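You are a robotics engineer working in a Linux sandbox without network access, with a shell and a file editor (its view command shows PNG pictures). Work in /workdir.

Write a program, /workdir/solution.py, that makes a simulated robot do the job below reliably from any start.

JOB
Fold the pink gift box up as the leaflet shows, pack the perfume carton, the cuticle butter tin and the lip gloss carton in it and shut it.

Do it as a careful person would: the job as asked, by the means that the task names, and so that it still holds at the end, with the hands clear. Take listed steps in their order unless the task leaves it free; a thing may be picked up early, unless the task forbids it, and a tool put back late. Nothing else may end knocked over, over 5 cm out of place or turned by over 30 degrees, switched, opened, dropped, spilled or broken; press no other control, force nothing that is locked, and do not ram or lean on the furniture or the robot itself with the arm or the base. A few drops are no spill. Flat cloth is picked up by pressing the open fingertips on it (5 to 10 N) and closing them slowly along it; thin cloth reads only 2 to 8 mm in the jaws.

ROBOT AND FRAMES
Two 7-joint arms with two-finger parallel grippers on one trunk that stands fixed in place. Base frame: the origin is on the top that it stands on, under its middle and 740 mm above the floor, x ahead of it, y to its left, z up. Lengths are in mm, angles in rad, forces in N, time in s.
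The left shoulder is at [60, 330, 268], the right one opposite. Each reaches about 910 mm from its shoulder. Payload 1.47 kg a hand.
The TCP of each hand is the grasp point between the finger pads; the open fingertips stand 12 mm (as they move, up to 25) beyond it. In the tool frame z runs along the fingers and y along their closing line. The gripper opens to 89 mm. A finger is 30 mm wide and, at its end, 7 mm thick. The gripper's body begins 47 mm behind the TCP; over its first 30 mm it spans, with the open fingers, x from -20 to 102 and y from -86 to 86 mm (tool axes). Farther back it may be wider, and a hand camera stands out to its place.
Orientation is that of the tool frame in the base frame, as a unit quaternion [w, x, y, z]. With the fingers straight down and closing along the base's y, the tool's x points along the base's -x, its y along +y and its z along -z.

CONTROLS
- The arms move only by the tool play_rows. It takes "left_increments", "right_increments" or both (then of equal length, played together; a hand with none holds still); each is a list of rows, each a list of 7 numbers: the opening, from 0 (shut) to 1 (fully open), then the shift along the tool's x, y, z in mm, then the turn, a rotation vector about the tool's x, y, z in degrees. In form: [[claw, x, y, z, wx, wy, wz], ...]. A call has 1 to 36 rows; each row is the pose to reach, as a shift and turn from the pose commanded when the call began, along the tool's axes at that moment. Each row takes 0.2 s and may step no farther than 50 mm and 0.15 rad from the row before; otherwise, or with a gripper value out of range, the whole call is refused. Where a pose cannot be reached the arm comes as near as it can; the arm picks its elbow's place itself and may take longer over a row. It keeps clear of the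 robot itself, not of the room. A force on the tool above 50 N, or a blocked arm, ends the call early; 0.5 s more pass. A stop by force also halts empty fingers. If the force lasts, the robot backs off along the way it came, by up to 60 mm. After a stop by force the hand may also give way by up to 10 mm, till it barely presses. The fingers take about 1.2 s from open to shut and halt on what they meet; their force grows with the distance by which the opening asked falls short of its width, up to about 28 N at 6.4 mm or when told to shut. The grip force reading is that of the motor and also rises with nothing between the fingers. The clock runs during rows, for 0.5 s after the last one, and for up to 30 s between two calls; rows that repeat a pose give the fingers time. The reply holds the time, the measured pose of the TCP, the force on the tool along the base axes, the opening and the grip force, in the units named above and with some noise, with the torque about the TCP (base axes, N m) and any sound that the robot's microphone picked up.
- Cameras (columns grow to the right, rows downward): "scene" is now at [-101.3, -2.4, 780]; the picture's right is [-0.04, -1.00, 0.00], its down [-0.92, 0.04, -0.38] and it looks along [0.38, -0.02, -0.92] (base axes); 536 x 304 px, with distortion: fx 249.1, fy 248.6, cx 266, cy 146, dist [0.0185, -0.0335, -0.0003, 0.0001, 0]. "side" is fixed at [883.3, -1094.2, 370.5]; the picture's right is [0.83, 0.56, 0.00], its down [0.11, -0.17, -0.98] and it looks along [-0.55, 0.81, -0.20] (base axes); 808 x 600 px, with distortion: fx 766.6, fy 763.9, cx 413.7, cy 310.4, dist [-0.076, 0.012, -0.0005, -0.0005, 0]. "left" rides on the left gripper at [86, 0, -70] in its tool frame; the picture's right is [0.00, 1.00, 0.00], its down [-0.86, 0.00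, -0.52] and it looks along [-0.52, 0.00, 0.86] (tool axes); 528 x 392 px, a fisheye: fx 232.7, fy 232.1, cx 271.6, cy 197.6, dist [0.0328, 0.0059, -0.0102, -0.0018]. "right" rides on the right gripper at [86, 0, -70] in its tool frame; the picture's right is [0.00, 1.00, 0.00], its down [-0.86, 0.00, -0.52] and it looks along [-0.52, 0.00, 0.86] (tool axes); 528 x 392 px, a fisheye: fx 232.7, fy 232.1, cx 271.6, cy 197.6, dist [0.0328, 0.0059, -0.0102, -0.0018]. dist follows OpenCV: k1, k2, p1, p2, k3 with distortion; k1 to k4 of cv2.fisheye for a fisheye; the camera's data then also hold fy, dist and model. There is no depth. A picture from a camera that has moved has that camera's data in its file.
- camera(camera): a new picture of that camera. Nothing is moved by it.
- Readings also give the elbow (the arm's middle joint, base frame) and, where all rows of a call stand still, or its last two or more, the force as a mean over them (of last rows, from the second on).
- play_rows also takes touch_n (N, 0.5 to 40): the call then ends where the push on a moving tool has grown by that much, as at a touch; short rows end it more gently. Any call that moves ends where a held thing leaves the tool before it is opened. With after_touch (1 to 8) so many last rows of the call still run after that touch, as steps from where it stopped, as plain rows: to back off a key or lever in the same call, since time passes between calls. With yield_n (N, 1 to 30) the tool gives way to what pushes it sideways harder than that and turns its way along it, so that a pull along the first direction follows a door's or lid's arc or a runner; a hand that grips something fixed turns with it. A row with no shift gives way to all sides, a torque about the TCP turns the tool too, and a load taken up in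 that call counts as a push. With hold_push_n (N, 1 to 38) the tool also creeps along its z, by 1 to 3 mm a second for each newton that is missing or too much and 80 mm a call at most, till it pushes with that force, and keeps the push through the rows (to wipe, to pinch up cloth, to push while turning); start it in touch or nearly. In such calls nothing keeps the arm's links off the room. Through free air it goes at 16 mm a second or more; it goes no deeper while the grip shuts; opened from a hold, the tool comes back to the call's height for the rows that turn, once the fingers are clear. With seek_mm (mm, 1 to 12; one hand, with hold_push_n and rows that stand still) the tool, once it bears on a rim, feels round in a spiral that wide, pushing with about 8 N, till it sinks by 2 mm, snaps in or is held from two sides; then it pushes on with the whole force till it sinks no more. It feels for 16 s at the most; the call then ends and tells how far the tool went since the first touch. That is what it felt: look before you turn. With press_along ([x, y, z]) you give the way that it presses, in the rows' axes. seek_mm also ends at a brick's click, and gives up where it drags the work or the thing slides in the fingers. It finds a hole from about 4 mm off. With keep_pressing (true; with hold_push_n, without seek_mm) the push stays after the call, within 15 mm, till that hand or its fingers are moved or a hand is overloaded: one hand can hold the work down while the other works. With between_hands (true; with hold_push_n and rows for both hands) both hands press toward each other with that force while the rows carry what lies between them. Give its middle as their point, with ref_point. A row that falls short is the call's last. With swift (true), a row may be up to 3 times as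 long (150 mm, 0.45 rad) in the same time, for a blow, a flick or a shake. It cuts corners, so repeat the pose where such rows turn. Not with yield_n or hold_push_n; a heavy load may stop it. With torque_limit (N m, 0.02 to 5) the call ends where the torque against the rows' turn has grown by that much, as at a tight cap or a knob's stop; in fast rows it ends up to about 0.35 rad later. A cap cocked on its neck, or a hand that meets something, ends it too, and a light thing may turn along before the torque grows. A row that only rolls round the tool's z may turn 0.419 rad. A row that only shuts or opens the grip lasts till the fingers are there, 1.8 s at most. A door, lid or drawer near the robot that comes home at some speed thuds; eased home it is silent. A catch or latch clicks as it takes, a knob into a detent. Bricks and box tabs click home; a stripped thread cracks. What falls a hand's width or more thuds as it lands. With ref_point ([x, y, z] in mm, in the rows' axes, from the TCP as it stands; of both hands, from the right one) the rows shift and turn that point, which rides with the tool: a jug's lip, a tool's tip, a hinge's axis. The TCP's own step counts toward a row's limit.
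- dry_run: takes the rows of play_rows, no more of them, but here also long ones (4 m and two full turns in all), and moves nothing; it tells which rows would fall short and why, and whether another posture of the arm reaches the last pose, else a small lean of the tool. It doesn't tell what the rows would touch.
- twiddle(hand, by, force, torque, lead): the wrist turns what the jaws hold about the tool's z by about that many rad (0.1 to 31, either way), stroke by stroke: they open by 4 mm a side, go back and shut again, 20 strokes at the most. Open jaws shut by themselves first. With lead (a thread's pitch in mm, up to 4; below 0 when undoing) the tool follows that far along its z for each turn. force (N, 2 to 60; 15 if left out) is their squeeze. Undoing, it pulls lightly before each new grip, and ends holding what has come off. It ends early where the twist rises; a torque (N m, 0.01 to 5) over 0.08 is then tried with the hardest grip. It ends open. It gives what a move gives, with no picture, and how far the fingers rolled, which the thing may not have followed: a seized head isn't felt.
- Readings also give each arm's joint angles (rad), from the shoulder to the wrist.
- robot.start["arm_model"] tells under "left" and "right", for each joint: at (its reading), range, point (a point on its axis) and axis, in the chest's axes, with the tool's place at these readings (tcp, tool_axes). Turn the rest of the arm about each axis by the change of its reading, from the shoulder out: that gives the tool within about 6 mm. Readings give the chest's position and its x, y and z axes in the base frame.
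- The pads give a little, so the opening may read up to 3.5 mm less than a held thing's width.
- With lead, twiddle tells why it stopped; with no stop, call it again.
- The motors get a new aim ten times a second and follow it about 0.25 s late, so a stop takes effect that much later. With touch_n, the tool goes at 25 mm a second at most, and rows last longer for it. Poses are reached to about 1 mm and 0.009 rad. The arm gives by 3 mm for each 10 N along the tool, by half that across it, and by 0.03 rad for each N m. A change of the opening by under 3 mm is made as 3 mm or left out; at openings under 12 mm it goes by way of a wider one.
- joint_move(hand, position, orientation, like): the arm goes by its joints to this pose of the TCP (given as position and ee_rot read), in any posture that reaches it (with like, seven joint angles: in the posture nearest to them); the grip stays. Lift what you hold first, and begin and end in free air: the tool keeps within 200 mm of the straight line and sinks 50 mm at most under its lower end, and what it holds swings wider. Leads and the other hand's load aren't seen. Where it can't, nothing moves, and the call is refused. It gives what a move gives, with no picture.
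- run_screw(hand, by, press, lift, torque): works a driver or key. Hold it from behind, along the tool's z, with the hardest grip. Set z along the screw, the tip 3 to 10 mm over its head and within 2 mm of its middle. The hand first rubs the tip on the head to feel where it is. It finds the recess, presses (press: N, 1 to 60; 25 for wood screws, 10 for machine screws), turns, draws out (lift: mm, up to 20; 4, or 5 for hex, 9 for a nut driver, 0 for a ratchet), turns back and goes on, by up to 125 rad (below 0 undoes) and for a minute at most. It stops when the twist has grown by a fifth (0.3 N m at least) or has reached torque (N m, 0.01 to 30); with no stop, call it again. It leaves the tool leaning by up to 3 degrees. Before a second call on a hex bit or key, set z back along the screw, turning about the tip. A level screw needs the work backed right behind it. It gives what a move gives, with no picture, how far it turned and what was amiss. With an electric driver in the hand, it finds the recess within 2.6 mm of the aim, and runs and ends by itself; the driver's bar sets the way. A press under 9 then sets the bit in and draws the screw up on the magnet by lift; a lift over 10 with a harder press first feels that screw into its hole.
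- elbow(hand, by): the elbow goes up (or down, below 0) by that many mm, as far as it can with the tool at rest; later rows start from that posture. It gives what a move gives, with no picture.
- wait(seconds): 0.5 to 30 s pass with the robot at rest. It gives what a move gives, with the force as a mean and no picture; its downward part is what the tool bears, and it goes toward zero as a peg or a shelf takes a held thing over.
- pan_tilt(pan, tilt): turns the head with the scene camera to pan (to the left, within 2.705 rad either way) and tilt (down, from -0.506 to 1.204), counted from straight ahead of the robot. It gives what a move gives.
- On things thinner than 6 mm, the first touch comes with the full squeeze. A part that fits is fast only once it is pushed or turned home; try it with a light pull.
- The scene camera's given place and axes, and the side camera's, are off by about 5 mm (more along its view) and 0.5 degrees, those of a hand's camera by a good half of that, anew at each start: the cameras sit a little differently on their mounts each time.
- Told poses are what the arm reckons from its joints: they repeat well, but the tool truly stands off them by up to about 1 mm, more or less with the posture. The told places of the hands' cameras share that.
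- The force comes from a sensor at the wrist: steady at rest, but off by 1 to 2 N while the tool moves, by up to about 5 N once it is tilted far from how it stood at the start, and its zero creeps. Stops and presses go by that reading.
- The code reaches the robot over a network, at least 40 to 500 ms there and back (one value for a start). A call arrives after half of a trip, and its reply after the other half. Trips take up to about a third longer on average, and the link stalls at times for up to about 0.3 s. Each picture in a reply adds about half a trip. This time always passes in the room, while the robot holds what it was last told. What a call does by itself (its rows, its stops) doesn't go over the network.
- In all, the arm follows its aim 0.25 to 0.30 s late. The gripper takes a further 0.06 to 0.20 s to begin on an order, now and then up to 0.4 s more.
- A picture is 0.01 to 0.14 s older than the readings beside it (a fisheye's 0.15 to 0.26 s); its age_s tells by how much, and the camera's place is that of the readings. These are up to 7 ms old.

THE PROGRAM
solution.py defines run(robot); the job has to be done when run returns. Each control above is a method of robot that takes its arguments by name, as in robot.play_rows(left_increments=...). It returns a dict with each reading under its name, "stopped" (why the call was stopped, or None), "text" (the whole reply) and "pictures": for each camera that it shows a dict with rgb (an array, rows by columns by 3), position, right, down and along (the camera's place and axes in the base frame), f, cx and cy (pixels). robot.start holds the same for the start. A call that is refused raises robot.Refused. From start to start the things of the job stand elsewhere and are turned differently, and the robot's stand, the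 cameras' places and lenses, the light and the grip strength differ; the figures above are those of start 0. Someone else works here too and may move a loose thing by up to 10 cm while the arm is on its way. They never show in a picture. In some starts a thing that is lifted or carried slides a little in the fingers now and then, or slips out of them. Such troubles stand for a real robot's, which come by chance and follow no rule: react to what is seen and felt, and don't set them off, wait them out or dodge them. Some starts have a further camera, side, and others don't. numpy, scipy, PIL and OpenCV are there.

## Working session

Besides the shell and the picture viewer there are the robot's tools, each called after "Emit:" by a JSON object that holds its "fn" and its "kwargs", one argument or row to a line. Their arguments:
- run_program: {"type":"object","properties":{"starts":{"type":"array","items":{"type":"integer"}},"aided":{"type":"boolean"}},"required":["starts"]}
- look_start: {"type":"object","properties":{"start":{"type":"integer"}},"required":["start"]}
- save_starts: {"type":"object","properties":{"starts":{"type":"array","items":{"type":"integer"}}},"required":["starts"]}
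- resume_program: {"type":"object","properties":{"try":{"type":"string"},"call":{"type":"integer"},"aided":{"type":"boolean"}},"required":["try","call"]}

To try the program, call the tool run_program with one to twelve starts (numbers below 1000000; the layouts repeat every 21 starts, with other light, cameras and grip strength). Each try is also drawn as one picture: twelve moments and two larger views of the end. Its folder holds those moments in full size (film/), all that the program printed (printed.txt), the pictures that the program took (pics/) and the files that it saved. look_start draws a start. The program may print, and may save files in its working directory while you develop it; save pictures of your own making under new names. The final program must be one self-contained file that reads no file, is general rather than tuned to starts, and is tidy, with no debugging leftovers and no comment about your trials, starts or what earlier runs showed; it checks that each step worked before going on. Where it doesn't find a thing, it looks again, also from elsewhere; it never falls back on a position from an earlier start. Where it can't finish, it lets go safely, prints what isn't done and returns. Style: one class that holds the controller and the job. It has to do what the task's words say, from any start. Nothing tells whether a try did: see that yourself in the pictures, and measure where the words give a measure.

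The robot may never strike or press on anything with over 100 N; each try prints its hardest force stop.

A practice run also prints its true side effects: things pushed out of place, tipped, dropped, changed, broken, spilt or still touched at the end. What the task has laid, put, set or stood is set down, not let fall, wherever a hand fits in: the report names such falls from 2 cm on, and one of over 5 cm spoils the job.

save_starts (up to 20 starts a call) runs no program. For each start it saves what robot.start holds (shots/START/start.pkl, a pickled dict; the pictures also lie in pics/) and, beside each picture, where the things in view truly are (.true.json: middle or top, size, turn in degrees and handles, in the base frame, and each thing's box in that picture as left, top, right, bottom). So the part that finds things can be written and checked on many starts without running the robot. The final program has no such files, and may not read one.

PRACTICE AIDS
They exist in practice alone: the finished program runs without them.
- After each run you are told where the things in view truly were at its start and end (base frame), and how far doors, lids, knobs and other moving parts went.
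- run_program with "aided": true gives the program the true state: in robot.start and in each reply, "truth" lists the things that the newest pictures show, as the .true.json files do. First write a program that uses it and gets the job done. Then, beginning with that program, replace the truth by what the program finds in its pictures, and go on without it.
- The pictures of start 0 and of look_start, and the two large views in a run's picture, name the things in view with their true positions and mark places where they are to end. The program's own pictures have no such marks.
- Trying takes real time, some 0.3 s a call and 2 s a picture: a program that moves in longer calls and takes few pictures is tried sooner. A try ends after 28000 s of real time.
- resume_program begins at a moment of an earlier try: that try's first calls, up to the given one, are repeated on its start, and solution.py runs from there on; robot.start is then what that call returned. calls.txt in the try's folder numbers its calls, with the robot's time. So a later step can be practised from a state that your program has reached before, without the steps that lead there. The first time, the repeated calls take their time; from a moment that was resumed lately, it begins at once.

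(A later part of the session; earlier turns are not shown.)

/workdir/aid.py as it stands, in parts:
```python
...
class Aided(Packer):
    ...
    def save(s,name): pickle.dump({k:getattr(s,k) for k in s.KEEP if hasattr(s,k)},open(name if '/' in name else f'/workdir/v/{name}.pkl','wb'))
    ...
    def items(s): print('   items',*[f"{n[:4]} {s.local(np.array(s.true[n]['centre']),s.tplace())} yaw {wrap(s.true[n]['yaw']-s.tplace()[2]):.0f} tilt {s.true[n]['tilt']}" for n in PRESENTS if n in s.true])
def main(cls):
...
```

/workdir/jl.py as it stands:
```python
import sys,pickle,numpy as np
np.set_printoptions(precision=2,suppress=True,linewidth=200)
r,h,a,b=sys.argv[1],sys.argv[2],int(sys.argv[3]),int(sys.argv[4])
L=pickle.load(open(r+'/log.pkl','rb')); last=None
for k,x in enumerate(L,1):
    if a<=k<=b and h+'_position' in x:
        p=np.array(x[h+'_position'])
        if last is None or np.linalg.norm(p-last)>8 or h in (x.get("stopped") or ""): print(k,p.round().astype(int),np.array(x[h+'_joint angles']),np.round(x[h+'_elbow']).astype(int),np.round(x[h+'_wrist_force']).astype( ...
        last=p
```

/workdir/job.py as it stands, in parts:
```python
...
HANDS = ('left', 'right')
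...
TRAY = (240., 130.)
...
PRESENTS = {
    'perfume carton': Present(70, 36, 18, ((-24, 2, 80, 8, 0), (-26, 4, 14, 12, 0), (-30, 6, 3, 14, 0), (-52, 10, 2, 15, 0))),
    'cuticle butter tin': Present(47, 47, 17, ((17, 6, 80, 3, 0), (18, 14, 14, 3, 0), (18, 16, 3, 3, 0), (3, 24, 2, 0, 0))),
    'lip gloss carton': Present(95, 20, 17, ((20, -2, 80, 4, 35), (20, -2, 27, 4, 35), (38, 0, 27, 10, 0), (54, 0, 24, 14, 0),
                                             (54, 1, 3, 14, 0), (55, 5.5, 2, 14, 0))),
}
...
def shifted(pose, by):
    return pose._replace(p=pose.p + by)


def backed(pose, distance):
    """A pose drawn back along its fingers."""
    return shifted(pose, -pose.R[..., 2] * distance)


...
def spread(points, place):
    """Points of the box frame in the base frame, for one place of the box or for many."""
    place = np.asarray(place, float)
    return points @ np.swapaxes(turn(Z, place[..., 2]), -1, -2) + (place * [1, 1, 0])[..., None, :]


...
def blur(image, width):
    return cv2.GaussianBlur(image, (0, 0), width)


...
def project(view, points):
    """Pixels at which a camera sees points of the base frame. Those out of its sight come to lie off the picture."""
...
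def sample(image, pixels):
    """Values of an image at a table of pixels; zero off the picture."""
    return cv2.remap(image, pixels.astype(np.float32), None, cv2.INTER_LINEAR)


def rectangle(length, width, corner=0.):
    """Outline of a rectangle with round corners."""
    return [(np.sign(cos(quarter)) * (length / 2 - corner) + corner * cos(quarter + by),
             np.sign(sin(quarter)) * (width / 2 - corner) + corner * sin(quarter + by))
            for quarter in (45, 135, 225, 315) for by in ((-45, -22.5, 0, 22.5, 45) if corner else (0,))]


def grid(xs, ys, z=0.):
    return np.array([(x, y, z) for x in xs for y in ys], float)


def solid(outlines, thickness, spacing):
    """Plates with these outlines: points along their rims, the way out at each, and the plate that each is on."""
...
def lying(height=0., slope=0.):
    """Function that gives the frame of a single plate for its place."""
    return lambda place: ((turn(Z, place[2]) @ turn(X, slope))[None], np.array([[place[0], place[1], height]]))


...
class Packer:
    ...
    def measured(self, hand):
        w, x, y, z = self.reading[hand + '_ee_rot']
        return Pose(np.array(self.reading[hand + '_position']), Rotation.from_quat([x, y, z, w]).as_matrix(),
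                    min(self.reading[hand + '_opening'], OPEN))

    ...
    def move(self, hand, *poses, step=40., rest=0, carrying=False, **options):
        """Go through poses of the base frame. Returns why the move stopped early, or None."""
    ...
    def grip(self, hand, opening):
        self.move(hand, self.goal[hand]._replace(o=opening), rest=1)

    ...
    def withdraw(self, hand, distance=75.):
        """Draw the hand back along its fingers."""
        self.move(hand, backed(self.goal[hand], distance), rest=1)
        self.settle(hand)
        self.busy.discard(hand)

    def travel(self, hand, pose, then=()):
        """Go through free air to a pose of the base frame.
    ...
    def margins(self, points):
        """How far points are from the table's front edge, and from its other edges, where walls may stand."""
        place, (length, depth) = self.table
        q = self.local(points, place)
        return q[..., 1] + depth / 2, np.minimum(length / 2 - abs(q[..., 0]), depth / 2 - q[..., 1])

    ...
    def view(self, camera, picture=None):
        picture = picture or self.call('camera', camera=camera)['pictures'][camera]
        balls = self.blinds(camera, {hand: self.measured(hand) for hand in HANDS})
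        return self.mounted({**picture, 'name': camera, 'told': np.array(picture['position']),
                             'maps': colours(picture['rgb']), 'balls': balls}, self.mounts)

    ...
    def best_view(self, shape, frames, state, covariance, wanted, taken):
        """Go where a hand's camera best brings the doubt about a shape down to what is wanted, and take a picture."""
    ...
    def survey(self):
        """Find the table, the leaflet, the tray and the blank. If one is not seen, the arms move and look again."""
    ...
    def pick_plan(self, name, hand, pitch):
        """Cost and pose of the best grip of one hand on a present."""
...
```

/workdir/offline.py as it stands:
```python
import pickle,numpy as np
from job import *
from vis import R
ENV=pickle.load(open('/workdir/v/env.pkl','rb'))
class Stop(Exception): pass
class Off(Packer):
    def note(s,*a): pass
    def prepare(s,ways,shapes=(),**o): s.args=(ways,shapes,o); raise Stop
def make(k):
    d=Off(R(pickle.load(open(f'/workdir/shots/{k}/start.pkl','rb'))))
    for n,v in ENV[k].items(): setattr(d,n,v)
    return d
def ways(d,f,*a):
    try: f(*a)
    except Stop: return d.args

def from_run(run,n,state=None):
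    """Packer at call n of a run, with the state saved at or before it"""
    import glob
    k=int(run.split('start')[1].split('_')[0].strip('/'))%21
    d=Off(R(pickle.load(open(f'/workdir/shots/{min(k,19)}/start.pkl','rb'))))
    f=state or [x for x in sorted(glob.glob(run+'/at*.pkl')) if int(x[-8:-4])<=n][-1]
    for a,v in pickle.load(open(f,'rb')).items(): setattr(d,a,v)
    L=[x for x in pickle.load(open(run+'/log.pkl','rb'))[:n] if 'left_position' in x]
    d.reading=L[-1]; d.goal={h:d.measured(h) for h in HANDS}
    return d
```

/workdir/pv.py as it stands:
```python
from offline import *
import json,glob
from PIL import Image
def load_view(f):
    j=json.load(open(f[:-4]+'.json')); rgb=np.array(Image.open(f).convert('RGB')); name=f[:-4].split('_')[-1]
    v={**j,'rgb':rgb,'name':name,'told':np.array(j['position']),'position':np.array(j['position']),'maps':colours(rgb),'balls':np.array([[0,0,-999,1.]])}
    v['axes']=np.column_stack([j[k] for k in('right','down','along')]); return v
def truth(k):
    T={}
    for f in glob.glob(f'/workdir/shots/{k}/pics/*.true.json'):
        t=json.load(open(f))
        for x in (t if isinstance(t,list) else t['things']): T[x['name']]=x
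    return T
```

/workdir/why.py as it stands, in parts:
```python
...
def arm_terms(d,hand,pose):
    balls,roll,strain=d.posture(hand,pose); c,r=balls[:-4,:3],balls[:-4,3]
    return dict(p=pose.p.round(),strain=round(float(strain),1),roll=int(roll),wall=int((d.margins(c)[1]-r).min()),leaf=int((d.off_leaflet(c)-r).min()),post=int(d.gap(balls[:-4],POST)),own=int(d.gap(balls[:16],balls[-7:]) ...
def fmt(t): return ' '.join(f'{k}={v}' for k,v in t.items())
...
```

```bash
cd /workdir && cat > solution.py <<'E'
import sys; sys.path.insert(0,'/workdir')
from aid import *
@main(Aided)
def run(d):
    d.quiet=True
    d.survey()
    shape=solid([rectangle(*TRAY,16)],10,10); taken=[]
    cov=block_diag(np.diag([30.,30,15])**2,d.mount_doubt); wanted=np.r_[.1,.1,.1,[np.inf]*18]
    for k in range(2): taken.append(d.best_view(shape,lying(),d.tray,cov,wanted,taken))
    for n in PRESENTS: t=d.true[n]; d.presents[n]=(*t['centre'][:2],t['foot_top_z'][1],t['yaw'])
    for n in PRESENTS:
        (cost,grip),hand,pitch=min(((d.pick_plan(n,h,p),h,p) for h in HANDS for p in (12,21,30)),key=lambda o:o[0][0]+o[2]/100)
        print(n,round(cost,1),hand,pitch,end='; ')
        if cost>4: continue
        d.travel(hand,backed(grip,90),[grip]); d.view(hand)
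        if n.startswith('lip'):
            d.ease_=d.move(hand,grip,step=12,touch_n=7); d.grip(hand,0); d.move(hand,shifted(d.goal[hand],Z*40),rest=2); d.view(hand)
            d.move(hand,shifted(d.goal[hand],-Z*40),rest=2); d.grip(hand,grip.o); d.withdraw(hand)
    d.save('./end.pkl')
E
```

```text
(no output)
```

Emit:
{"fn": "run_program", "kwargs": {
  "starts": [1,3,10,16],
  "aided": true
}}

```text
start 1: the program ran to its end; ended at 188 s after 70 calls; force stops 0; side effects: none; picture: runs/070_start1/film.png
truly, at the start (base frame, mm): pink gift box middle [188.0, -153.0, 2.0], turned 104.0 degrees; perfume carton middle [236.0, 231.0, 13.0], turned -160.0 degrees; pink gift box inside top [184.0, -154.0, 3.0], turned 104.0 degrees; cuticle butter tin middle [208.0, 306.0, 13.0], turned -160.0 degrees; lip gloss carton middle [261.0, 166.0, 13.0], turned -160.0 degrees; pink gift box front wall middle [270.0, -132.0, 2.0], turned to 0.0 degrees (shut 90.0, open 0.0); present tray middle [233.0, 241.0, 5.0], turned -160.0 degrees; pink gift box right front ear middle [241.0, -22.0, 2.0], turned to -0.0 degrees (shut 90.0, open 0.0); pink gift box left front ear middle [297.0, -242.0, 2.0], turned to -0.0 degrees (shut 90.0, open 0.0); pink gift box right outer wall middle [157.0, -31.0, 2.0], turned to -0.0 degrees (shut 90.0, open 0.0); pink gift box right wall top middle [148.0, 2.0, 2.0], turned to 0.0 degrees (shut 90.0, open 0.0); pink gift box right inner wall middle [140.0, 36.0, 2.0], turned to 0.0 degrees (shut 90.0, open 0.0); pink gift box left outer wall middle [218.0, -274.0, 2.0], turned to -0.0 degrees (shut 90.0, open 0.0); pink gift box left wall top middle [227.0, -308.0, 2.0], turned to 0.0 degrees (shut 90.0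, open 0.0); pink gift box back wall middle [105.0, -174.0, 2.0], turned to -0.0 degrees (shut 90.0, open 0.0)
truly, at the end (base frame, mm): pink gift box middle [188.0, -153.0, 2.0], turned 104.0 degrees; perfume carton middle [236.0, 231.0, 13.0], turned -160.0 degrees; pink gift box inside top [184.0, -154.0, 3.0], turned 104.0 degrees; cuticle butter tin middle [208.0, 306.0, 13.0], turned -160.0 degrees; lip gloss carton middle [261.0, 166.0, 13.0], turned -160.0 degrees; present tray middle [233.0, 241.0, 5.0], turned -160.0 degrees; pink gift box right inner wall middle [140.0, 36.0, 2.0], turned to 0.0 degrees (shut 90.0, open 0.0); pink gift box right front ear middle [241.0, -22.0, 2.0], turned to -0.0 degrees (shut 90.0, open 0.0); pink gift box right wall top middle [148.0, 2.0, 2.0], turned to 0.0 degrees (shut 90.0, open 0.0); pink gift box right outer wall middle [157.0, -31.0, 2.0], turned to -0.0 degrees (shut 90.0, open 0.0); pink gift box right back ear middle [78.0, -63.0, 2.0], turned to 0.0 degrees (shut 90.0, open 0.0); pink gift box front wall middle [270.0, -132.0, 2.0], turned to 0.0 degrees (shut 90.0, open 0.0); pink gift box right lid wing middle [-3.0, -92.0, 2.0], turned to 0.0 degrees (shut 90.0, open 0.0); pink gift box back wall middle [105.0, -174.0, 2.0], turned to -0.0 degrees (shut 90.0, open 0.0); pink gift box left front ear middle [297.0, -242.0, 2.0], turned to -0.0 degrees (shut 90.0, open 0.0); pink gift box lid middle [23.0, -194.0, 2.0], turned to -0.0 degrees (shut 90.0, open 0.0)
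truly, parts that move: pink gift box front wall turns from 90 (shut) to 0 (open) degrees: 0 at the start, 0 to 0 on the way, 0 at the end; pink gift box right front ear turns from 90 (shut) to 0 (open) degrees: -0 at the start, -0 to -0 on the way, -0 at the end; pink gift box left front ear turns from 90 (shut) to 0 (open) degrees: -0 at the start, -0 to -0 on the way, -0 at the end; pink gift box right outer wall turns from 90 (shut) to 0 (open) degrees: -0 at the start, -0 to -0 on the way, -0 at the end; pink gift box right wall top turns from 90 (shut) to 0 (open) degrees: 0 at the start, 0 to 0 on the way, 0 at the end; pink gift box right inner wall turns from 90 (shut) to 0 (open) degrees: 0 at the start, 0 to 0 on the way, 0 at the end; pink gift box left outer wall turns from 90 (shut) to 0 (open) degrees: -0 at the start, -0 to -0 on the way, -0 at the end; pink gift box left wall top turns from 90 (shut) to 0 (open) degrees: 0 at the start, 0 to 0 on the way, 0 at the end
#10 survey [1.05, 1.21, 0.89] [ -90. -125.   90.] [1220.  730.] [ -96.4 -139.7   91.1] [237.5 244.6 110.6] [ 188. -152.  102.]
perfume carton 0.1 right 21; cuticle butter tin 0.0 right 30; lip gloss carton 0.0 right 12;

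start 3: the program ran to its end; ended at 130 s after 55 calls; force stops 0; side effects: none; picture: runs/070_start3/film.png
truly, at the start (base frame, mm): pink gift box middle [98.0, -140.0, 2.0], turned -87.0 degrees; perfume carton middle [205.0, -554.0, 13.0], turned 116.0 degrees; pink gift box inside top [102.0, -140.0, 3.0], turned -87.0 degrees; cuticle butter tin middle [277.0, -519.0, 13.0], turned 116.0 degrees; lip gloss carton middle [142.0, -585.0, 13.0], turned 116.0 degrees; gift box leaflet middle [482.0, -169.0, 133.0], turned -89.0 degrees; pink gift box tuck flap middle [347.0, -126.0, 2.0], turned to -0.0 degrees (shut 90.0, open 0.0); present tray middle [214.0, -550.0, 5.0], turned 116.0 degrees; pink gift box lid middle [267.0, -131.0, 2.0], turned to -0.0 degrees (shut 90.0, open 0.0); pink gift box left lid wing middle [262.0, -26.0, 2.0], turned to 0.0 degrees (shut 90.0, open 0.0); pink gift box right lid wing middle [273.0, -236.0, 2.0], turned to 0.0 degrees (shut 90.0, open 0.0); pink gift box back wall middle [184.0, -136.0, 2.0], turned to -0.0 degrees (shut 90.0, open 0.0); pink gift box left back ear middle [176.0, -22.0, 2.0], turned to 0.0 degrees (shut 90.0, open 0.0); pink gift box right inner wall middle [109.0, -334.0, 2.0], turned to 0.0 degrees (shut 90.0, open 0.0); pink gift box right back ear middle [188.0, -249.0, 2.0], turned to 0.0 degrees (shut 90.0, open 0.0); pink gift box right wall top middle [107.0, -300.0, 2.0], turned to 0.0 degrees (shut 90.0, open 0.0)
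truly, at the end (base frame, mm): pink gift box middle [98.0, -140.0, 2.0], turned -87.0 degrees; perfume carton middle [205.0, -554.0, 13.0], turned 116.0 degrees; pink gift box inside top [102.0, -140.0, 3.0], turned -87.0 degrees; cuticle butter tin middle [277.0, -519.0, 13.0], turned 116.0 degrees; lip gloss carton middle [142.0, -586.0, 13.0], turned 116.0 degrees; present tray middle [214.0, -550.0, 5.0], turned 116.0 degrees; pink gift box right inner wall middle [109.0, -334.0, 2.0], turned to 0.0 degrees (shut 90.0, open 0.0); pink gift box right wall top middle [107.0, -300.0, 2.0], turned to 0.0 degrees (shut 90.0, open 0.0); pink gift box right outer wall middle [105.0, -265.0, 2.0], turned to -0.0 degrees (shut 90.0, open 0.0); pink gift box right back ear middle [188.0, -249.0, 2.0], turned to 0.0 degrees (shut 90.0, open 0.0); pink gift box right front ear middle [20.0, -259.0, 2.0], turned to -0.0 degrees (shut 90.0, open 0.0); pink gift box right lid wing middle [273.0, -236.0, 2.0], turned to 0.0 degrees (shut 90.0, open 0.0)
truly, parts that move: pink gift box tuck flap turns from 90 (shut) to 0 (open) degrees: -0 at the start, -0 to -0 on the way, -0 at the end; pink gift box lid turns from 90 (shut) to 0 (open) degrees: -0 at the start, -0 to -0 on the way, -0 at the end; pink gift box left lid wing turns from 90 (shut) to 0 (open) degrees: 0 at the start, 0 to 0 on the way, 0 at the end; pink gift box right lid wing turns from 90 (shut) to 0 (open) degrees: 0 at the start, 0 to 0 on the way, 0 at the end; pink gift box back wall turns from 90 (shut) to 0 (open) degrees: -0 at the start, -0 to -0 on the way, -0 at the end; pink gift box left back ear turns from 90 (shut) to 0 (open) degrees: 0 at the start, 0 to 0 on the way, 0 at the end; pink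 gift box right inner wall turns from 90 (shut) to 0 (open) degrees: 0 at the start, 0 to 0 on the way, 0 at the end; pink gift box right back ear turns from 90 (shut) to 0 (open) degrees: 0 at the start, 0 to 0 on the way, 0 at the end
#10 survey [0.93, 1.01, 1.14] [ 345. -165.  270.] [1240.  820.] [ 384.7 -169.5  271.4] [ 220.6 -549.5   26.1] [ 100. -144.  276.]
#32   ! the left forearm leant on something, up to 20 N
#33   ! the left forearm leant on something, up to 25 N
#34   ! the left forearm leant on something, up to 23 N
#35   ! the left forearm leant on something, up to 14 N
#36   ! the left forearm leant on something, up to 14 N
#38   ! the left forearm leant on something, up to 14 N
perfume carton 0.0 right 12; #40   ! the left forearm leant on something, up to 18 N
cuticle butter tin 0.0 right 12; #42   ! the left forearm leant on something, up to 15 N
#43   ! the left forearm leant on something, up to 14 N
lip gloss carton 0.0 right 12; #45   ! the left forearm leant on something, up to 15 N
#46   ! the left forearm leant on something, up to 12 N
#47   ! the left forearm leant on something, up to 14 N
#49   ! the left forearm leant on something, up to 13 N
#50   ! the left forearm leant on something, up to 12 N
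#51   ! the left forearm leant on something, up to 14 N
#53   ! the left forearm leant on something, up to 16 N
#54   ! the left forearm leant on something, up to 10 N
#55   ! the left forearm leant on something, up to 14 N

start 10: the program ran to its end; ended at 150 s after 61 calls; force stops 0; side effects: none; picture: runs/070_start10/film.png
truly, at the start (base frame, mm): pink gift box middle [117.0, -132.0, 2.0], turned 82.0 degrees; perfume carton middle [372.0, 78.0, 13.0], turned 108.0 degrees; pink gift box inside top [113.0, -131.0, 3.0], turned 82.0 degrees; cuticle butter tin middle [448.0, 103.0, 13.0], turned 108.0 degrees; lip gloss carton middle [305.0, 56.0, 13.0], turned 108.0 degrees; present tray middle [381.0, 81.0, 5.0], turned 108.0 degrees; pink gift box right front ear middle [216.0, -31.0, 2.0], turned to -0.0 degrees (shut 90.0, open 0.0); pink gift box right inner wall middle [145.0, 61.0, 2.0], turned to 0.0 degrees (shut 90.0, open 0.0); pink gift box right wall top middle [140.0, 27.0, 2.0], turned to 0.0 degrees (shut 90.0, open 0.0); pink gift box left front ear middle [184.0, -256.0, 2.0], turned to -0.0 degrees (shut 90.0, open 0.0); pink gift box right outer wall middle [135.0, -8.0, 2.0], turned to -0.0 degrees (shut 90.0, open 0.0); pink gift box front wall middle [202.0, -144.0, 2.0], turned to 0.0 degrees (shut 90.0, open 0.0)
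truly, at the end (base frame, mm): pink gift box middle [117.0, -132.0, 2.0], turned 82.0 degrees; perfume carton middle [372.0, 78.0, 13.0], turned 108.0 degrees; pink gift box inside top [113.0, -131.0, 3.0], turned 82.0 degrees; cuticle butter tin middle [448.0, 103.0, 13.0], turned 108.0 degrees; lip gloss carton middle [304.0, 56.0, 13.0], turned 108.0 degrees; present tray middle [381.0, 81.0, 5.0], turned 108.0 degrees; pink gift box right front ear middle [216.0, -31.0, 2.0], turned to -0.0 degrees (shut 90.0, open 0.0); pink gift box right inner wall middle [145.0, 61.0, 2.0], turned to 0.0 degrees (shut 90.0, open 0.0); pink gift box right wall top middle [140.0, 27.0, 2.0], turned to 0.0 degrees (shut 90.0, open 0.0); pink gift box right outer wall middle [135.0, -8.0, 2.0], turned to -0.0 degrees (shut 90.0, open 0.0); pink gift box front wall middle [202.0, -144.0, 2.0], turned to 0.0 degrees (shut 90.0, open 0.0); pink gift box right back ear middle [50.0, -7.0, 2.0], turned to 0.0 degrees (shut 90.0, open 0.0); pink gift box left front ear middle [184.0, -256.0, 2.0], turned to -0.0 degrees (shut 90.0, open 0.0); pink gift box back wall middle [32.0, -119.0, 2.0], turned to -0.0 degrees (shut 90.0, open 0.0); pink gift box right lid wing middle [-36.0, -3.0, 2.0], turned to 0.0 degrees (shut 90.0, open 0.0); pink gift box left outer wall middle [99.0, -255.0, 2.0], turned to -0.0 degrees (shut 90.0, open 0.0)
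truly, parts that move: pink gift box right front ear turns from 90 (shut) to 0 (open) degrees: -0 at the start, -0 to -0 on the way, -0 at the end; pink gift box right inner wall turns from 90 (shut) to 0 (open) degrees: 0 at the start, 0 to 0 on the way, 0 at the end; pink gift box right wall top turns from 90 (shut) to 0 (open) degrees: 0 at the start, 0 to 0 on the way, 0 at the end; pink gift box left front ear turns from 90 (shut) to 0 (open) degrees: -0 at the start, -0 to -0 on the way, -0 at the end; pink gift box right outer wall turns from 90 (shut) to 0 (open) degrees: -0 at the start, -0 to -0 on the way, -0 at the end; pink gift box front wall turns from 90 (shut) to 0 (open) degrees: 0 at the start, 0 to 0 on the way, 0 at the end; pink gift box right back ear turns from 90 (shut) to 0 (open) degrees: 0 at the start, 0 to 0 on the way, 0 at the end; pink gift box back wall turns from 90 (shut) to 0 (open) degrees: -0 at the start, -0 to -0 on the way, -0 at the end
#10 survey [0.97, 1.16, 1.13] [-56.6   7.1  45. ] [1220.  820.] [-98.8  30.5  50.4] [388.8  84.2  18.4] [ 116. -128.   84.]
perfume carton 0.0 left 12; cuticle butter tin 0.0 left 12; lip gloss carton 0.0 left 12;

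start 16: the program ran to its end; ended at 162 s after 60 calls; force stops 0; side effects: none; picture: runs/070_start16/film.png
truly, at the start (base frame, mm): pink gift box middle [87.0, -159.0, 2.0], turned -102.0 degrees; perfume carton middle [212.0, -532.0, 13.0], turned -14.0 degrees; pink gift box inside top [91.0, -160.0, 3.0], turned -102.0 degrees; cuticle butter tin middle [193.0, -610.0, 13.0], turned -14.0 degrees; lip gloss carton middle [228.0, -464.0, 13.0], turned -14.0 degrees; gift box leaflet middle [473.0, -269.0, 133.0], turned -97.0 degrees; pink gift box left lid wing middle [275.0, -93.0, 2.0], turned to 0.0 degrees (shut 90.0, open 0.0); pink gift box tuck flap middle [331.0, -213.0, 2.0], turned to -0.0 degrees (shut 90.0, open 0.0); present tray middle [209.0, -542.0, 5.0], turned -14.0 degrees; pink gift box lid middle [252.0, -196.0, 2.0], turned to -0.0 degrees (shut 90.0, open 0.0); pink gift box left back ear middle [193.0, -66.0, 2.0], turned to 0.0 degrees (shut 90.0, open 0.0); pink gift box right inner wall middle [45.0, -349.0, 2.0], turned to 0.0 degrees (shut 90.0, open 0.0); pink gift box back wall middle [170.0, -178.0, 2.0], turned to -0.0 degrees (shut 90.0, open 0.0); pink gift box left inner wall middle [129.0, 31.0, 2.0], turned to 0.0 degrees (shut 90.0, open 0.0); pink gift box left wall top middle [121.0, -3.0, 2.0], turned to 0.0 degrees (shut 90.0, open 0.0); pink gift box left outer wall middle [114.0, -37.0, 2.0], turned to -0.0 degrees (shut 90.0, open 0.0)
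truly, at the end (base frame, mm): pink gift box middle [87.0, -159.0, 2.0], turned -102.0 degrees; perfume carton middle [212.0, -532.0, 13.0], turned -14.0 degrees; pink gift box inside top [91.0, -160.0, 3.0], turned -102.0 degrees; cuticle butter tin middle [193.0, -610.0, 13.0], turned -14.0 degrees; lip gloss carton middle [228.0, -464.0, 13.0], turned -14.0 degrees; present tray middle [209.0, -542.0, 5.0], turned -14.0 degrees; pink gift box right lid wing middle [230.0, -298.0, 2.0], turned to 0.0 degrees (shut 90.0, open 0.0); pink gift box right back ear middle [144.0, -288.0, 2.0], turned to 0.0 degrees (shut 90.0, open 0.0); pink gift box right outer wall middle [60.0, -281.0, 2.0], turned to -0.0 degrees (shut 90.0, open 0.0); pink gift box tuck flap middle [331.0, -213.0, 2.0], turned to -0.0 degrees (shut 90.0, open 0.0); pink gift box lid middle [252.0, -196.0, 2.0], turned to -0.0 degrees (shut 90.0, open 0.0); gift box leaflet middle [473.0, -269.0, 133.0], turned -97.0 degrees; pink gift box back wall middle [170.0, -178.0, 2.0], turned to -0.0 degrees (shut 90.0, open 0.0); pink gift box left lid wing middle [275.0, -93.0, 2.0], turned to 0.0 degrees (shut 90.0, open 0.0); pink gift box right front ear middle [-20.0, -252.0, 2.0], turned to -0.0 degrees (shut 90.0, open 0.0); pink gift box left back ear middle [193.0, -66.0, 2.0], turned to 0.0 degrees (shut 90.0, open 0.0)
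truly, parts that move: pink gift box left lid wing turns from 90 (shut) to 0 (open) degrees: 0 at the start, 0 to 0 on the way, 0 at the end; pink gift box tuck flap turns from 90 (shut) to 0 (open) degrees: -0 at the start, -0 to -0 on the way, -0 at the end; pink gift box lid turns from 90 (shut) to 0 (open) degrees: -0 at the start, -0 to -0 on the way, -0 at the end; pink gift box left back ear turns from 90 (shut) to 0 (open) degrees: 0 at the start, 0 to 0 on the way, 0 at the end; pink gift box right inner wall turns from 90 (shut) to 0 (open) degrees: 0 at the start, 0 to 0 on the way, 0 at the end; pink gift box back wall turns from 90 (shut) to 0 (open) degrees: -0 at the start, -0 to -0 on the way, -0 at the end; pink gift box left inner wall turns from 90 (shut) to 0 (open) degrees: 0 at the start, 0 to 0 on the way, 0 at the end; pink gift box left wall top turns from 90 (shut) to 0 (open) degrees: 0 at the start, 0 to 0 on the way, 0 at the end
#10 survey [1.01, 0.86, 0.97] [ 340. -165.  270.] [1220.  810.] [ 378.2 -251.5  263.2] [ 210.1 -543.1   76.8] [  84. -160.  258.]
perfume carton 0.0 right 12; cuticle butter tin 0.0 right 12; lip gloss carton 0.3 right 12;
```

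```bash
cd /workdir && cat runs/070_start3/full.txt | cut -c1-170 | head -30; python jl.py runs/070_start3 left 1 40; cat > t.py <<'E'
from why import *
import pickle
for n in (30,31,32,33,34,35):
    d=from_run('runs/070_start3',n,'runs/070_start3/end.pkl')
    P=d.measured('left'); t,b=arm_terms(d,'left',P); m=d.margins(b[:,:3])[1]-b[:,3]
    print(n,fmt(t),'ball',m.argmin(),b[m.argmin()].round(),'elbow',b[24,:3].round(),np.round(d.reading['left_elbow']))
print(d.table, ENV[3]['table'], ENV[1]['table'])
E
python t.py
```

```text
#10 [12/2] survey [0.93, 1.01, 1.14] [ 345. -165.  270.] [1240.  820.] [ 384.7 -169.5  271.4] [ 220.6 -549.5   26.1] [ 100. -144.  276.]
#13 [22/4]  view left 0.71 0.71 164 err u+0.0 v+1.9 y+0.0 
#16 [29/6]  view left 0.72 0.74 232 err u-0.3 v+0.6 y+0.3 
#20 [41/8] square right [ 0.2 -0.5  0.   2.5  0.5  1.5  0.4] [0.117, -0.487, 0.099, 2.564, 0.323, 1.405, 0.611] |  | l[-0. -0.  0.] r[-0.  0.  0.] [  98. -140.  -87.]
#21 [42/8]  view right 0.72 0.71 373 err u-0.4 v+0.5 y+0.2 
#22 [45/9]  view left 0.73 0.72 512 err u-0.5 v+0.5 y+0.3 
#24 [52/11]  view right 0.74 0.77 644 err u-0.5 v+0.6 y+0.3 
#30 [66/13]  view right 0.74 0.74 776 err u-0.5 v+0.3 y+0.3 
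#31 [69/14]  view left 0.76 0.83 873 err u-0.6 v+0.3 y+0.2 
#31 [69/14] look 7 0.76 [  98. -140.  -87.] err u-0.6 v+0.3 y+0.2 
#31 [70/16] route left 2.8
#32 [73/16]   ! the left forearm leant on something, up to 20 N
#33 [74/16]   ! the left forearm leant on something, up to 25 N
#34 [79/16]   ! the left forearm leant on something, up to 23 N
#35 [79/16]   ! the left forearm leant on something, up to 14 N
#35 [79/16] square right [-1.  -0.8  0.   2.9 -0.3  1.   0.4] [-0.754, -0.75, -0.183, 2.951, -0.154, 0.941, 0.239] |  | l[ 0. -0.  0.] r[-0. -0.  0.] [  98. -140.  -87.]
#36 [80/16]   ! the left forearm leant on something, up to 14 N
#38 [83/17]   ! the left forearm leant on something, up to 14 N
#40 [86/17]   ! the left forearm leant on something, up to 18 N
#42 [90/17]   ! the left forearm leant on something, up to 15 N
#43 [91/17]   ! the left forearm leant on something, up to 14 N
#45 [95/17]   ! the left forearm leant on something, up to 15 N
#46 [96/17]   ! the left forearm leant on something, up to 12 N
#46 [96/17] square right [-1.2 -0.3  0.   2.6 -0.1  1.   0. ] [-1.164, -0.291, -0.066, 2.627, -0.052, 1.011, -0.072] |  | l[-0. -0.  0.] r[-0. -0.  0.] [  98. -140.  -87.
#47 [96/17]   ! the left forearm leant on something, up to 14 N
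#49 [99/17]   ! the left forearm leant on something, up to 13 N
#50 [101/17]   ! the left forearm leant on something, up to 12 N
#51 [102/17]   ! the left forearm leant on something, up to 14 N
#53 [103/17]   ! the left forearm leant on something, up to 16 N
#54 [104/17]   ! the left forearm leant on something, up to 10 N
1 [458 -71 245] [ 0.6   0.32  0.23  1.59 -0.07  1.24 -2.3 ] [169 241 531] [0 0 0] 
12 [ 301 -136  203] [ 0.97  0.4  -0.03  1.59  0.36  1.43  0.83] [154 197 517] [0 0 0] 
14 [ 188 -139  131] [ 1.05  0.18  0.26  2.12 -0.06  0.85 -1.79] [ 99 234 547] [0 0 0] 
17 [357  34 290] [ 0.82 -0.21 -0.03  2.08 -0.01  1.26  0.01] [ 55 337 566] [0 0 0] 
25 [465 222 291] [ 0.53 -0.2  -0.25  2.07 -0.05  1.27  0.04] [ 59 346 565] [0 0 0] 
32 [479 329 290] [ 0.46 -0.22 -0.41  2.08 -0.1   1.27  0.09] [ 53 357 564] [0 0 0] 
30 p=[466. 221. 290.] strain=0.0 roll=0 wall=-9 leaf=134 post=187 own=314 col=452 tray=664 cost=3.3 ball 25 [ 79. 419. 566.  45.] elbow [ 55. 331. 566.] [ 59. 345. 565.]
31 p=[466. 221. 290.] strain=0.0 roll=0 wall=-9 leaf=134 post=187 own=314 col=452 tray=664 cost=3.3 ball 25 [ 79. 419. 566.  45.] elbow [ 55. 331. 566.] [ 59. 345. 565.]
32 p=[479. 329. 290.] strain=0.0 roll=0 wall=-11 leaf=218 post=191 own=312 col=522 tray=717 cost=4.0 ball 25 [ 53. 422. 566.  45.] elbow [ 52. 330. 566.] [ 53. 357. 564.]
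33 p=[480. 329. 290.] strain=0.0 roll=0 wall=-11 leaf=218 post=191 own=312 col=522 tray=717 cost=4.0 ball 25 [ 53. 422. 566.  45.] elbow [ 52. 330. 566.] [ 54. 356. 564.]
34 p=[480. 329. 290.] strain=0.0 roll=0 wall=-11 leaf=218 post=191 own=312 col=522 tray=717 cost=4.0 ball 25 [ 53. 422. 566.  45.] elbow [ 53. 330. 566.] [ 54. 356. 564.]
35 p=[480. 329. 290.] strain=0.0 roll=0 wall=-11 leaf=218 post=191 own=312 col=522 tray=717 cost=4.0 ball 25 [ 53. 422. 566.  45.] elbow [ 53. 330. 566.] [ 54. 356. 564.]
(array([ 345., -165.,  270.]), [np.float64(1240.0), np.float64(820.0)]) (array([ 335., -175.,  270.]), (1220, 800)) (array([ -94.54536033, -117.94564358,   85.5       ]), (1220, 800))
```

```bash
cd /workdir && cat > t.py <<'E'
from pv import *
rows=[]
for k in (1,3,10,16):
    fs=sorted(glob.glob(f'runs/070_start{k}/pics/*t.png'))[-5:]; print(fs)
    rows.append(np.hstack([cv2.resize(np.array(Image.open(f).convert('RGB'))[:330,40:500],None,fx=.75,fy=.75) for f in fs]))
Image.fromarray(np.vstack(rows)).save('v/a.png')
E
python t.py
```

```text
['runs/070_start1/pics/063_right.png', 'runs/070_start1/pics/070_right.png', 'runs/070_start1/pics/076_right.png', 'runs/070_start1/pics/082_right.png', 'runs/070_start1/pics/086_right.png']
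['runs/070_start3/pics/049_right.png', 'runs/070_start3/pics/051_right.png', 'runs/070_start3/pics/055_right.png', 'runs/070_start3/pics/060_right.png', 'runs/070_start3/pics/065_right.png']
['runs/070_start10/pics/058_left.png', 'runs/070_start10/pics/061_left.png', 'runs/070_start10/pics/064_left.png', 'runs/070_start10/pics/068_left.png', 'runs/070_start10/pics/073_left.png']
['runs/070_start16/pics/057_right.png', 'runs/070_start16/pics/061_right.png', 'runs/070_start16/pics/064_right.png', 'runs/070_start16/pics/068_right.png', 'runs/070_start16/pics/073_right.png']
```

View /workdir/v/a.png

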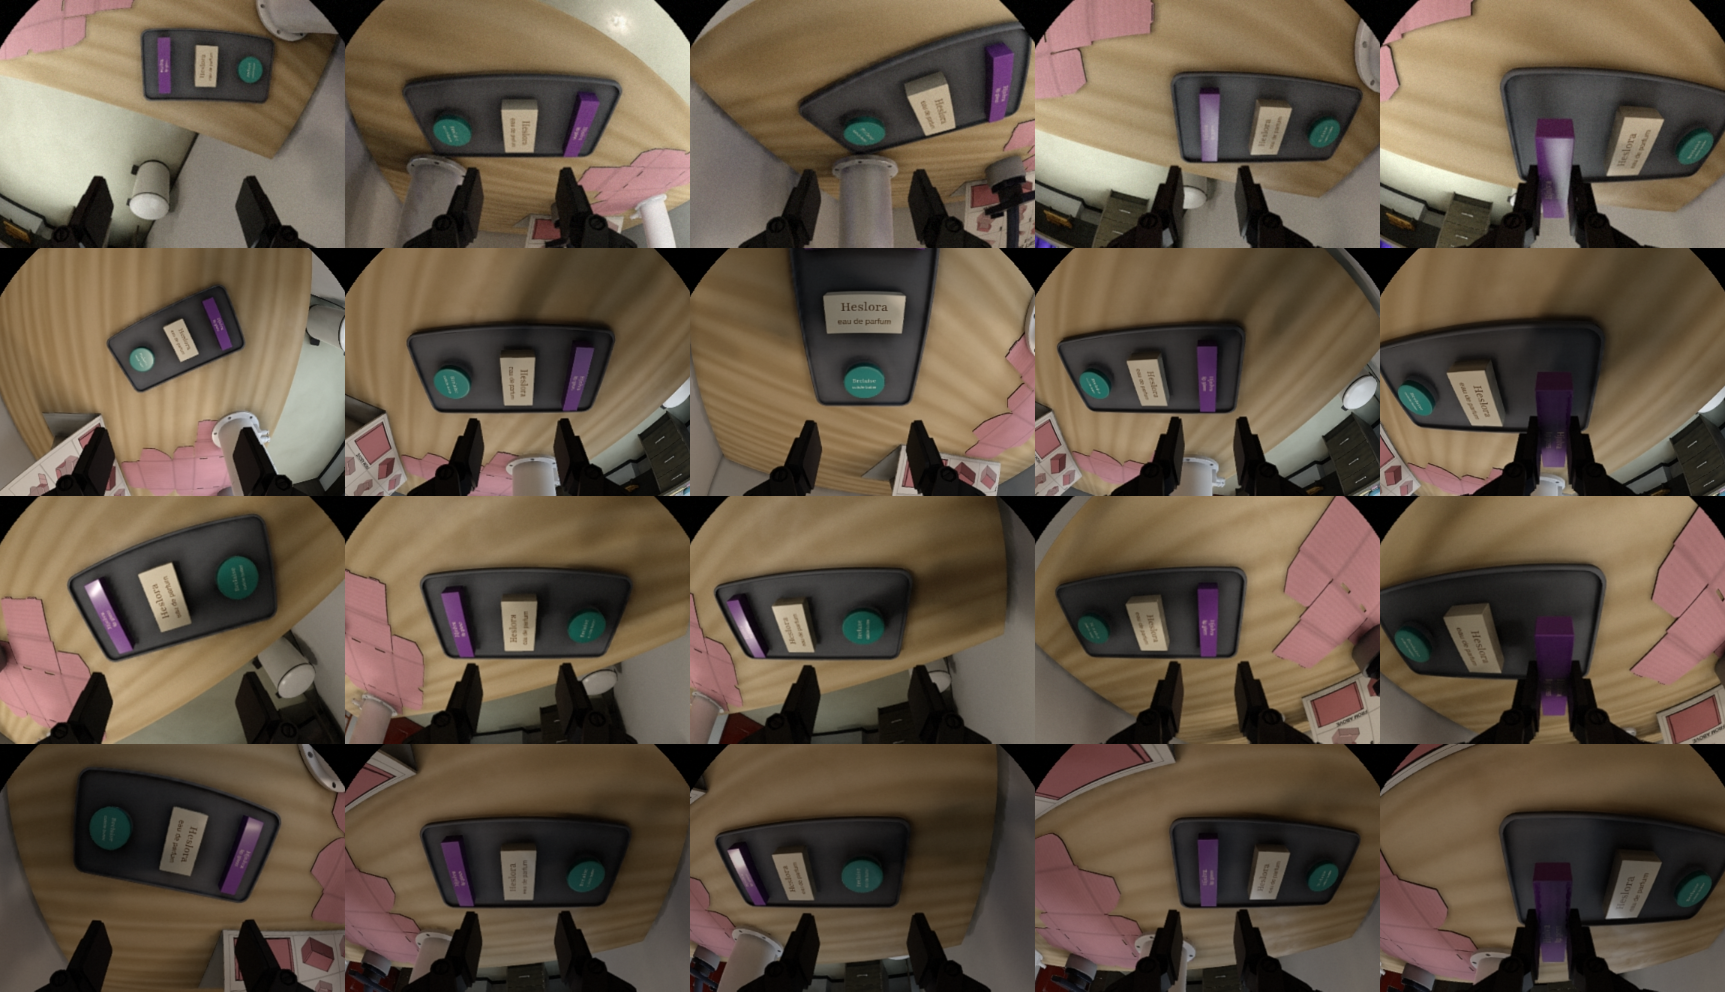

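```bash
cd /workdir && cat > t.py <<'E'
from pv import *
rows=[]
for f in ['runs/070_start1/pics/082_right.png','runs/070_start3/pics/060_right.png','runs/070_start10/pics/058_left.png','runs/070_start16/pics/064_right.png','runs/060_start9/pics/455_left.png','runs/060_start9/pics/456_right.png']:
    v=load_view(f); m=v['maps']
    ims=[v['rgb']]+[np.repeat((np.clip(m[n],0,1.25)*200).astype(np.uint8)[...,None],3,2) for n in (*PRESENTS,'lit')]
    rows.append(np.hstack([cv2.resize(i[20:290,60:500],None,fx=.7,fy=.7) for i in ims]))
Image.fromarray(np.vstack(rows)).save('v/a.png')
E
python t.py
```

```text
(no output)
```

View /workdir/v/a.png

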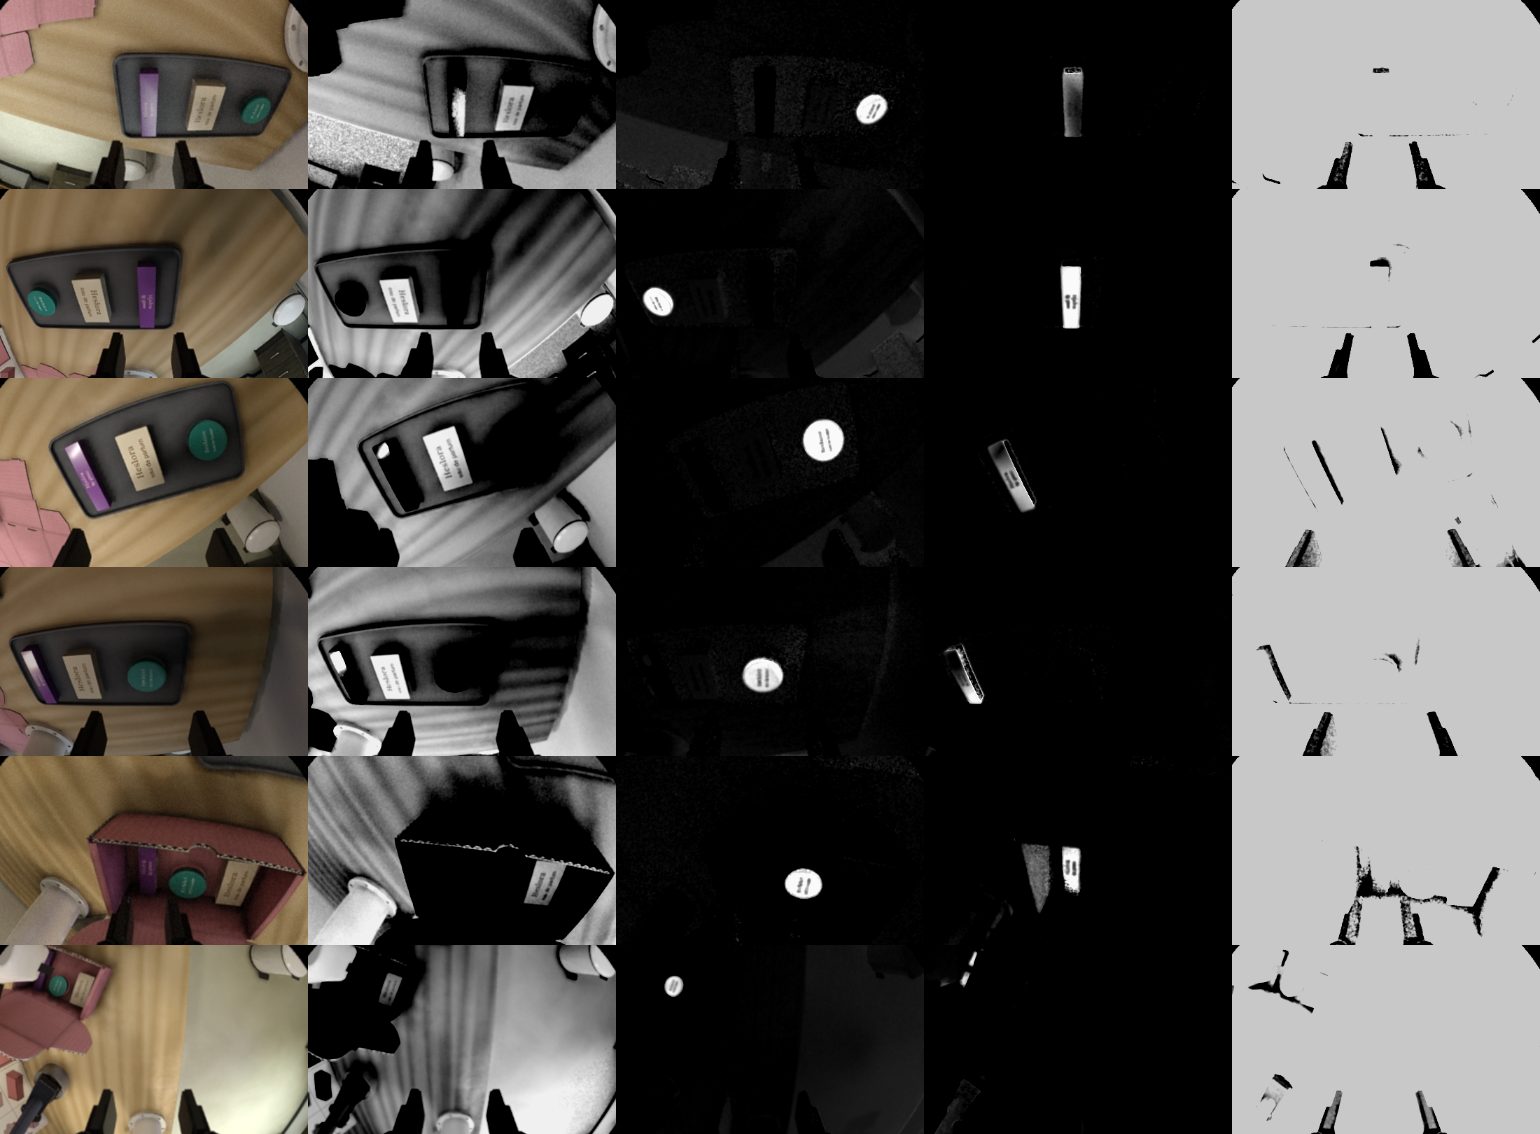

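```bash
cd /workdir && cat > t.py <<'E'
from pv import *
def raw(rgb):
    r, g, b = np.moveaxis(np.log(blur(rgb.astype(np.float32), .7) + 4), -1, 0)
    pink, yellow = .92 * r - 1.3 * g + .38 * b, .38 * r + .54 * g - .92 * b
    bright = g > min(3.7, np.median(g))
    wooden = bright & (yellow > np.percentile(yellow[bright], 82))
    pink, light = pink - np.median(pink[wooden]), g - np.median(g[wooden])
    yellow = yellow - np.percentile(yellow[bright & (abs(pink) < .07)], 8)
    return light,pink,yellow,np.median(yellow[wooden])
np.set_printoptions(precision=2,suppress=True,linewidth=200)
for k in (1,3,10,16):
    T=truth(k)
    for f in sorted(glob.glob(f'runs/070_start{k}/pics/*t.png'))[-5:-1]:
        v=load_view(f); *R,w=raw(v['rgb']); s=f'{k} wood {w:.2f}'
        for n in ('perfume carton','lip gloss carton','present tray'):
            t=T[n]; L,W=t['size'][:2]; P=spread(grid(np.linspace(-.4,.4,9)*L,np.linspace(-.35,.35,5)*W,t['foot_top_z'][1]),(*t['centre'][:2],t['yaw']))
            if n[1]=='r': P=spread(grid(np.linspace(-.4,.4,9)*L,[-35,35],4),(*t['centre'][:2],t['yaw']))
            x=np.array([sample(m.astype(np.float32),project(v,P[None]))[0] for m in R]); s+=f' |{n[:3]} {np.median(x,1)}'
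            if n[0]=='l': s+=f' weak {x[:,np.argsort(x[1])[5]]}'
        print(s)
v=load_view('runs/060_start9/pics/455_left.png'); *R,w=raw(v['rgb']); print(w)
for n,(x,y) in dict(wall=(112,105),gloss=(147,115),perf=(238,125),floor=(205,105),front=(200,72),rwall=(283,125),back=(200,165)).items():
    print(n,np.array([m[int(y/.7+20),int(x/.7+60)] for m in R]))
E
python t.py
```

```text
1 wood 0.31 |per [ 0.4  -0.01  0.14] |lip [-0.49  0.65 -0.39] weak [-0.3   0.49 -0.29] |pre [-0.59 -0.02 -0.02]
1 wood 0.42 |per [ 0.58 -0.02  0.16] |lip [-0.41  0.75 -0.42] weak [-0.22  0.57 -0.3 ] |pre [-0.39 -0.01  0.01]
1 wood 0.41 |per [ 0.56 -0.02  0.16] |lip [-0.4   0.71 -0.4 ] weak [-0.11  0.49 -0.28] |pre [-0.45 -0.02  0.02]
1 wood 0.39 |per [ 0.34 -0.03  0.16] |lip [ 0.21  0.12 -0.13] weak [ 0.36  0.06 -0.11] |pre [-0.47 -0.03  0.  ]
3 wood 0.38 |per [ 0.4  -0.03  0.12] |lip [-0.85  0.71 -0.46] weak [-1.42  0.23 -0.2 ] |pre [-0.49 -0.02 -0.03]
3 wood 0.40 |per [ 0.63 -0.02  0.15] |lip [-0.32  0.46 -0.34] weak [-0.41  0.26 -0.23] |pre [-0.26 -0.01 -0.01]
3 wood 0.44 |per [ 0.19 -0.04  0.14] |lip [0. 0. 0.] weak [0. 0. 0.] |pre [-0.6  -0.03 -0.01]
3 wood 0.39 |per [ 0.6  -0.02  0.15] |lip [-0.54  0.75 -0.45] weak [-0.47  0.55 -0.37] |pre [-0.33 -0.01 -0.  ]
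10 wood 0.41 |per [ 0.44 -0.02  0.18] |lip [-0.    0.45 -0.25] weak [ 0.3   0.25 -0.15] |pre [-0.39 -0.02 -0.01]
10 wood 0.43 |per [ 0.57 -0.01  0.17] |lip [-0.28  0.74 -0.41] weak [-0.07  0.55 -0.29] |pre [-0.39 -0.02 -0.01]
10 wood 0.47 |per [ 0.86 -0.02  0.15] |lip [ 0.67  0.19 -0.11] weak [ 0.97  0.08 -0.04] |pre [-0.04 -0.02 -0.  ]
10 wood 0.35 |per [ 0.38 -0.02  0.11] |lip [-0.61  0.91 -0.56] weak [-0.32  0.67 -0.41] |pre [-0.72 -0.01 -0.06]
16 wood 0.44 |per [ 0.48 -0.03  0.13] |lip [-0.34  0.44 -0.25] weak [ 0.33  0.27 -0.14] |pre [-0.62 -0.02 -0.04]
16 wood 0.41 |per [ 0.58 -0.03  0.08] |lip [-0.31  0.72 -0.43] weak [-0.04  0.52 -0.31] |pre [-0.59 -0.02 -0.08]
16 wood 0.42 |per [ 0.69 -0.02  0.14] |lip [ 0.39  0.24 -0.13] weak [ 1.14 -0.02 -0.03] |pre [-0.27 -0.02 -0.01]
16 wood 0.38 |per [ 0.41 -0.03  0.08] |lip [-0.23  0.51 -0.39] weak [-0.09  0.42 -0.31] |pre [-0.82 -0.03 -0.09]
0.41830546
wall [-0.78  0.7  -0.17]
gloss [-1.21  0.99 -0.47]
perf [0.33 0.01 0.18]
floor [-0.51  0.46  0.15]
front [-0.55  0.45  0.24]
rwall [-1.03  0.63  0.27]
back [-0.67  0.5   0.2 ]
```

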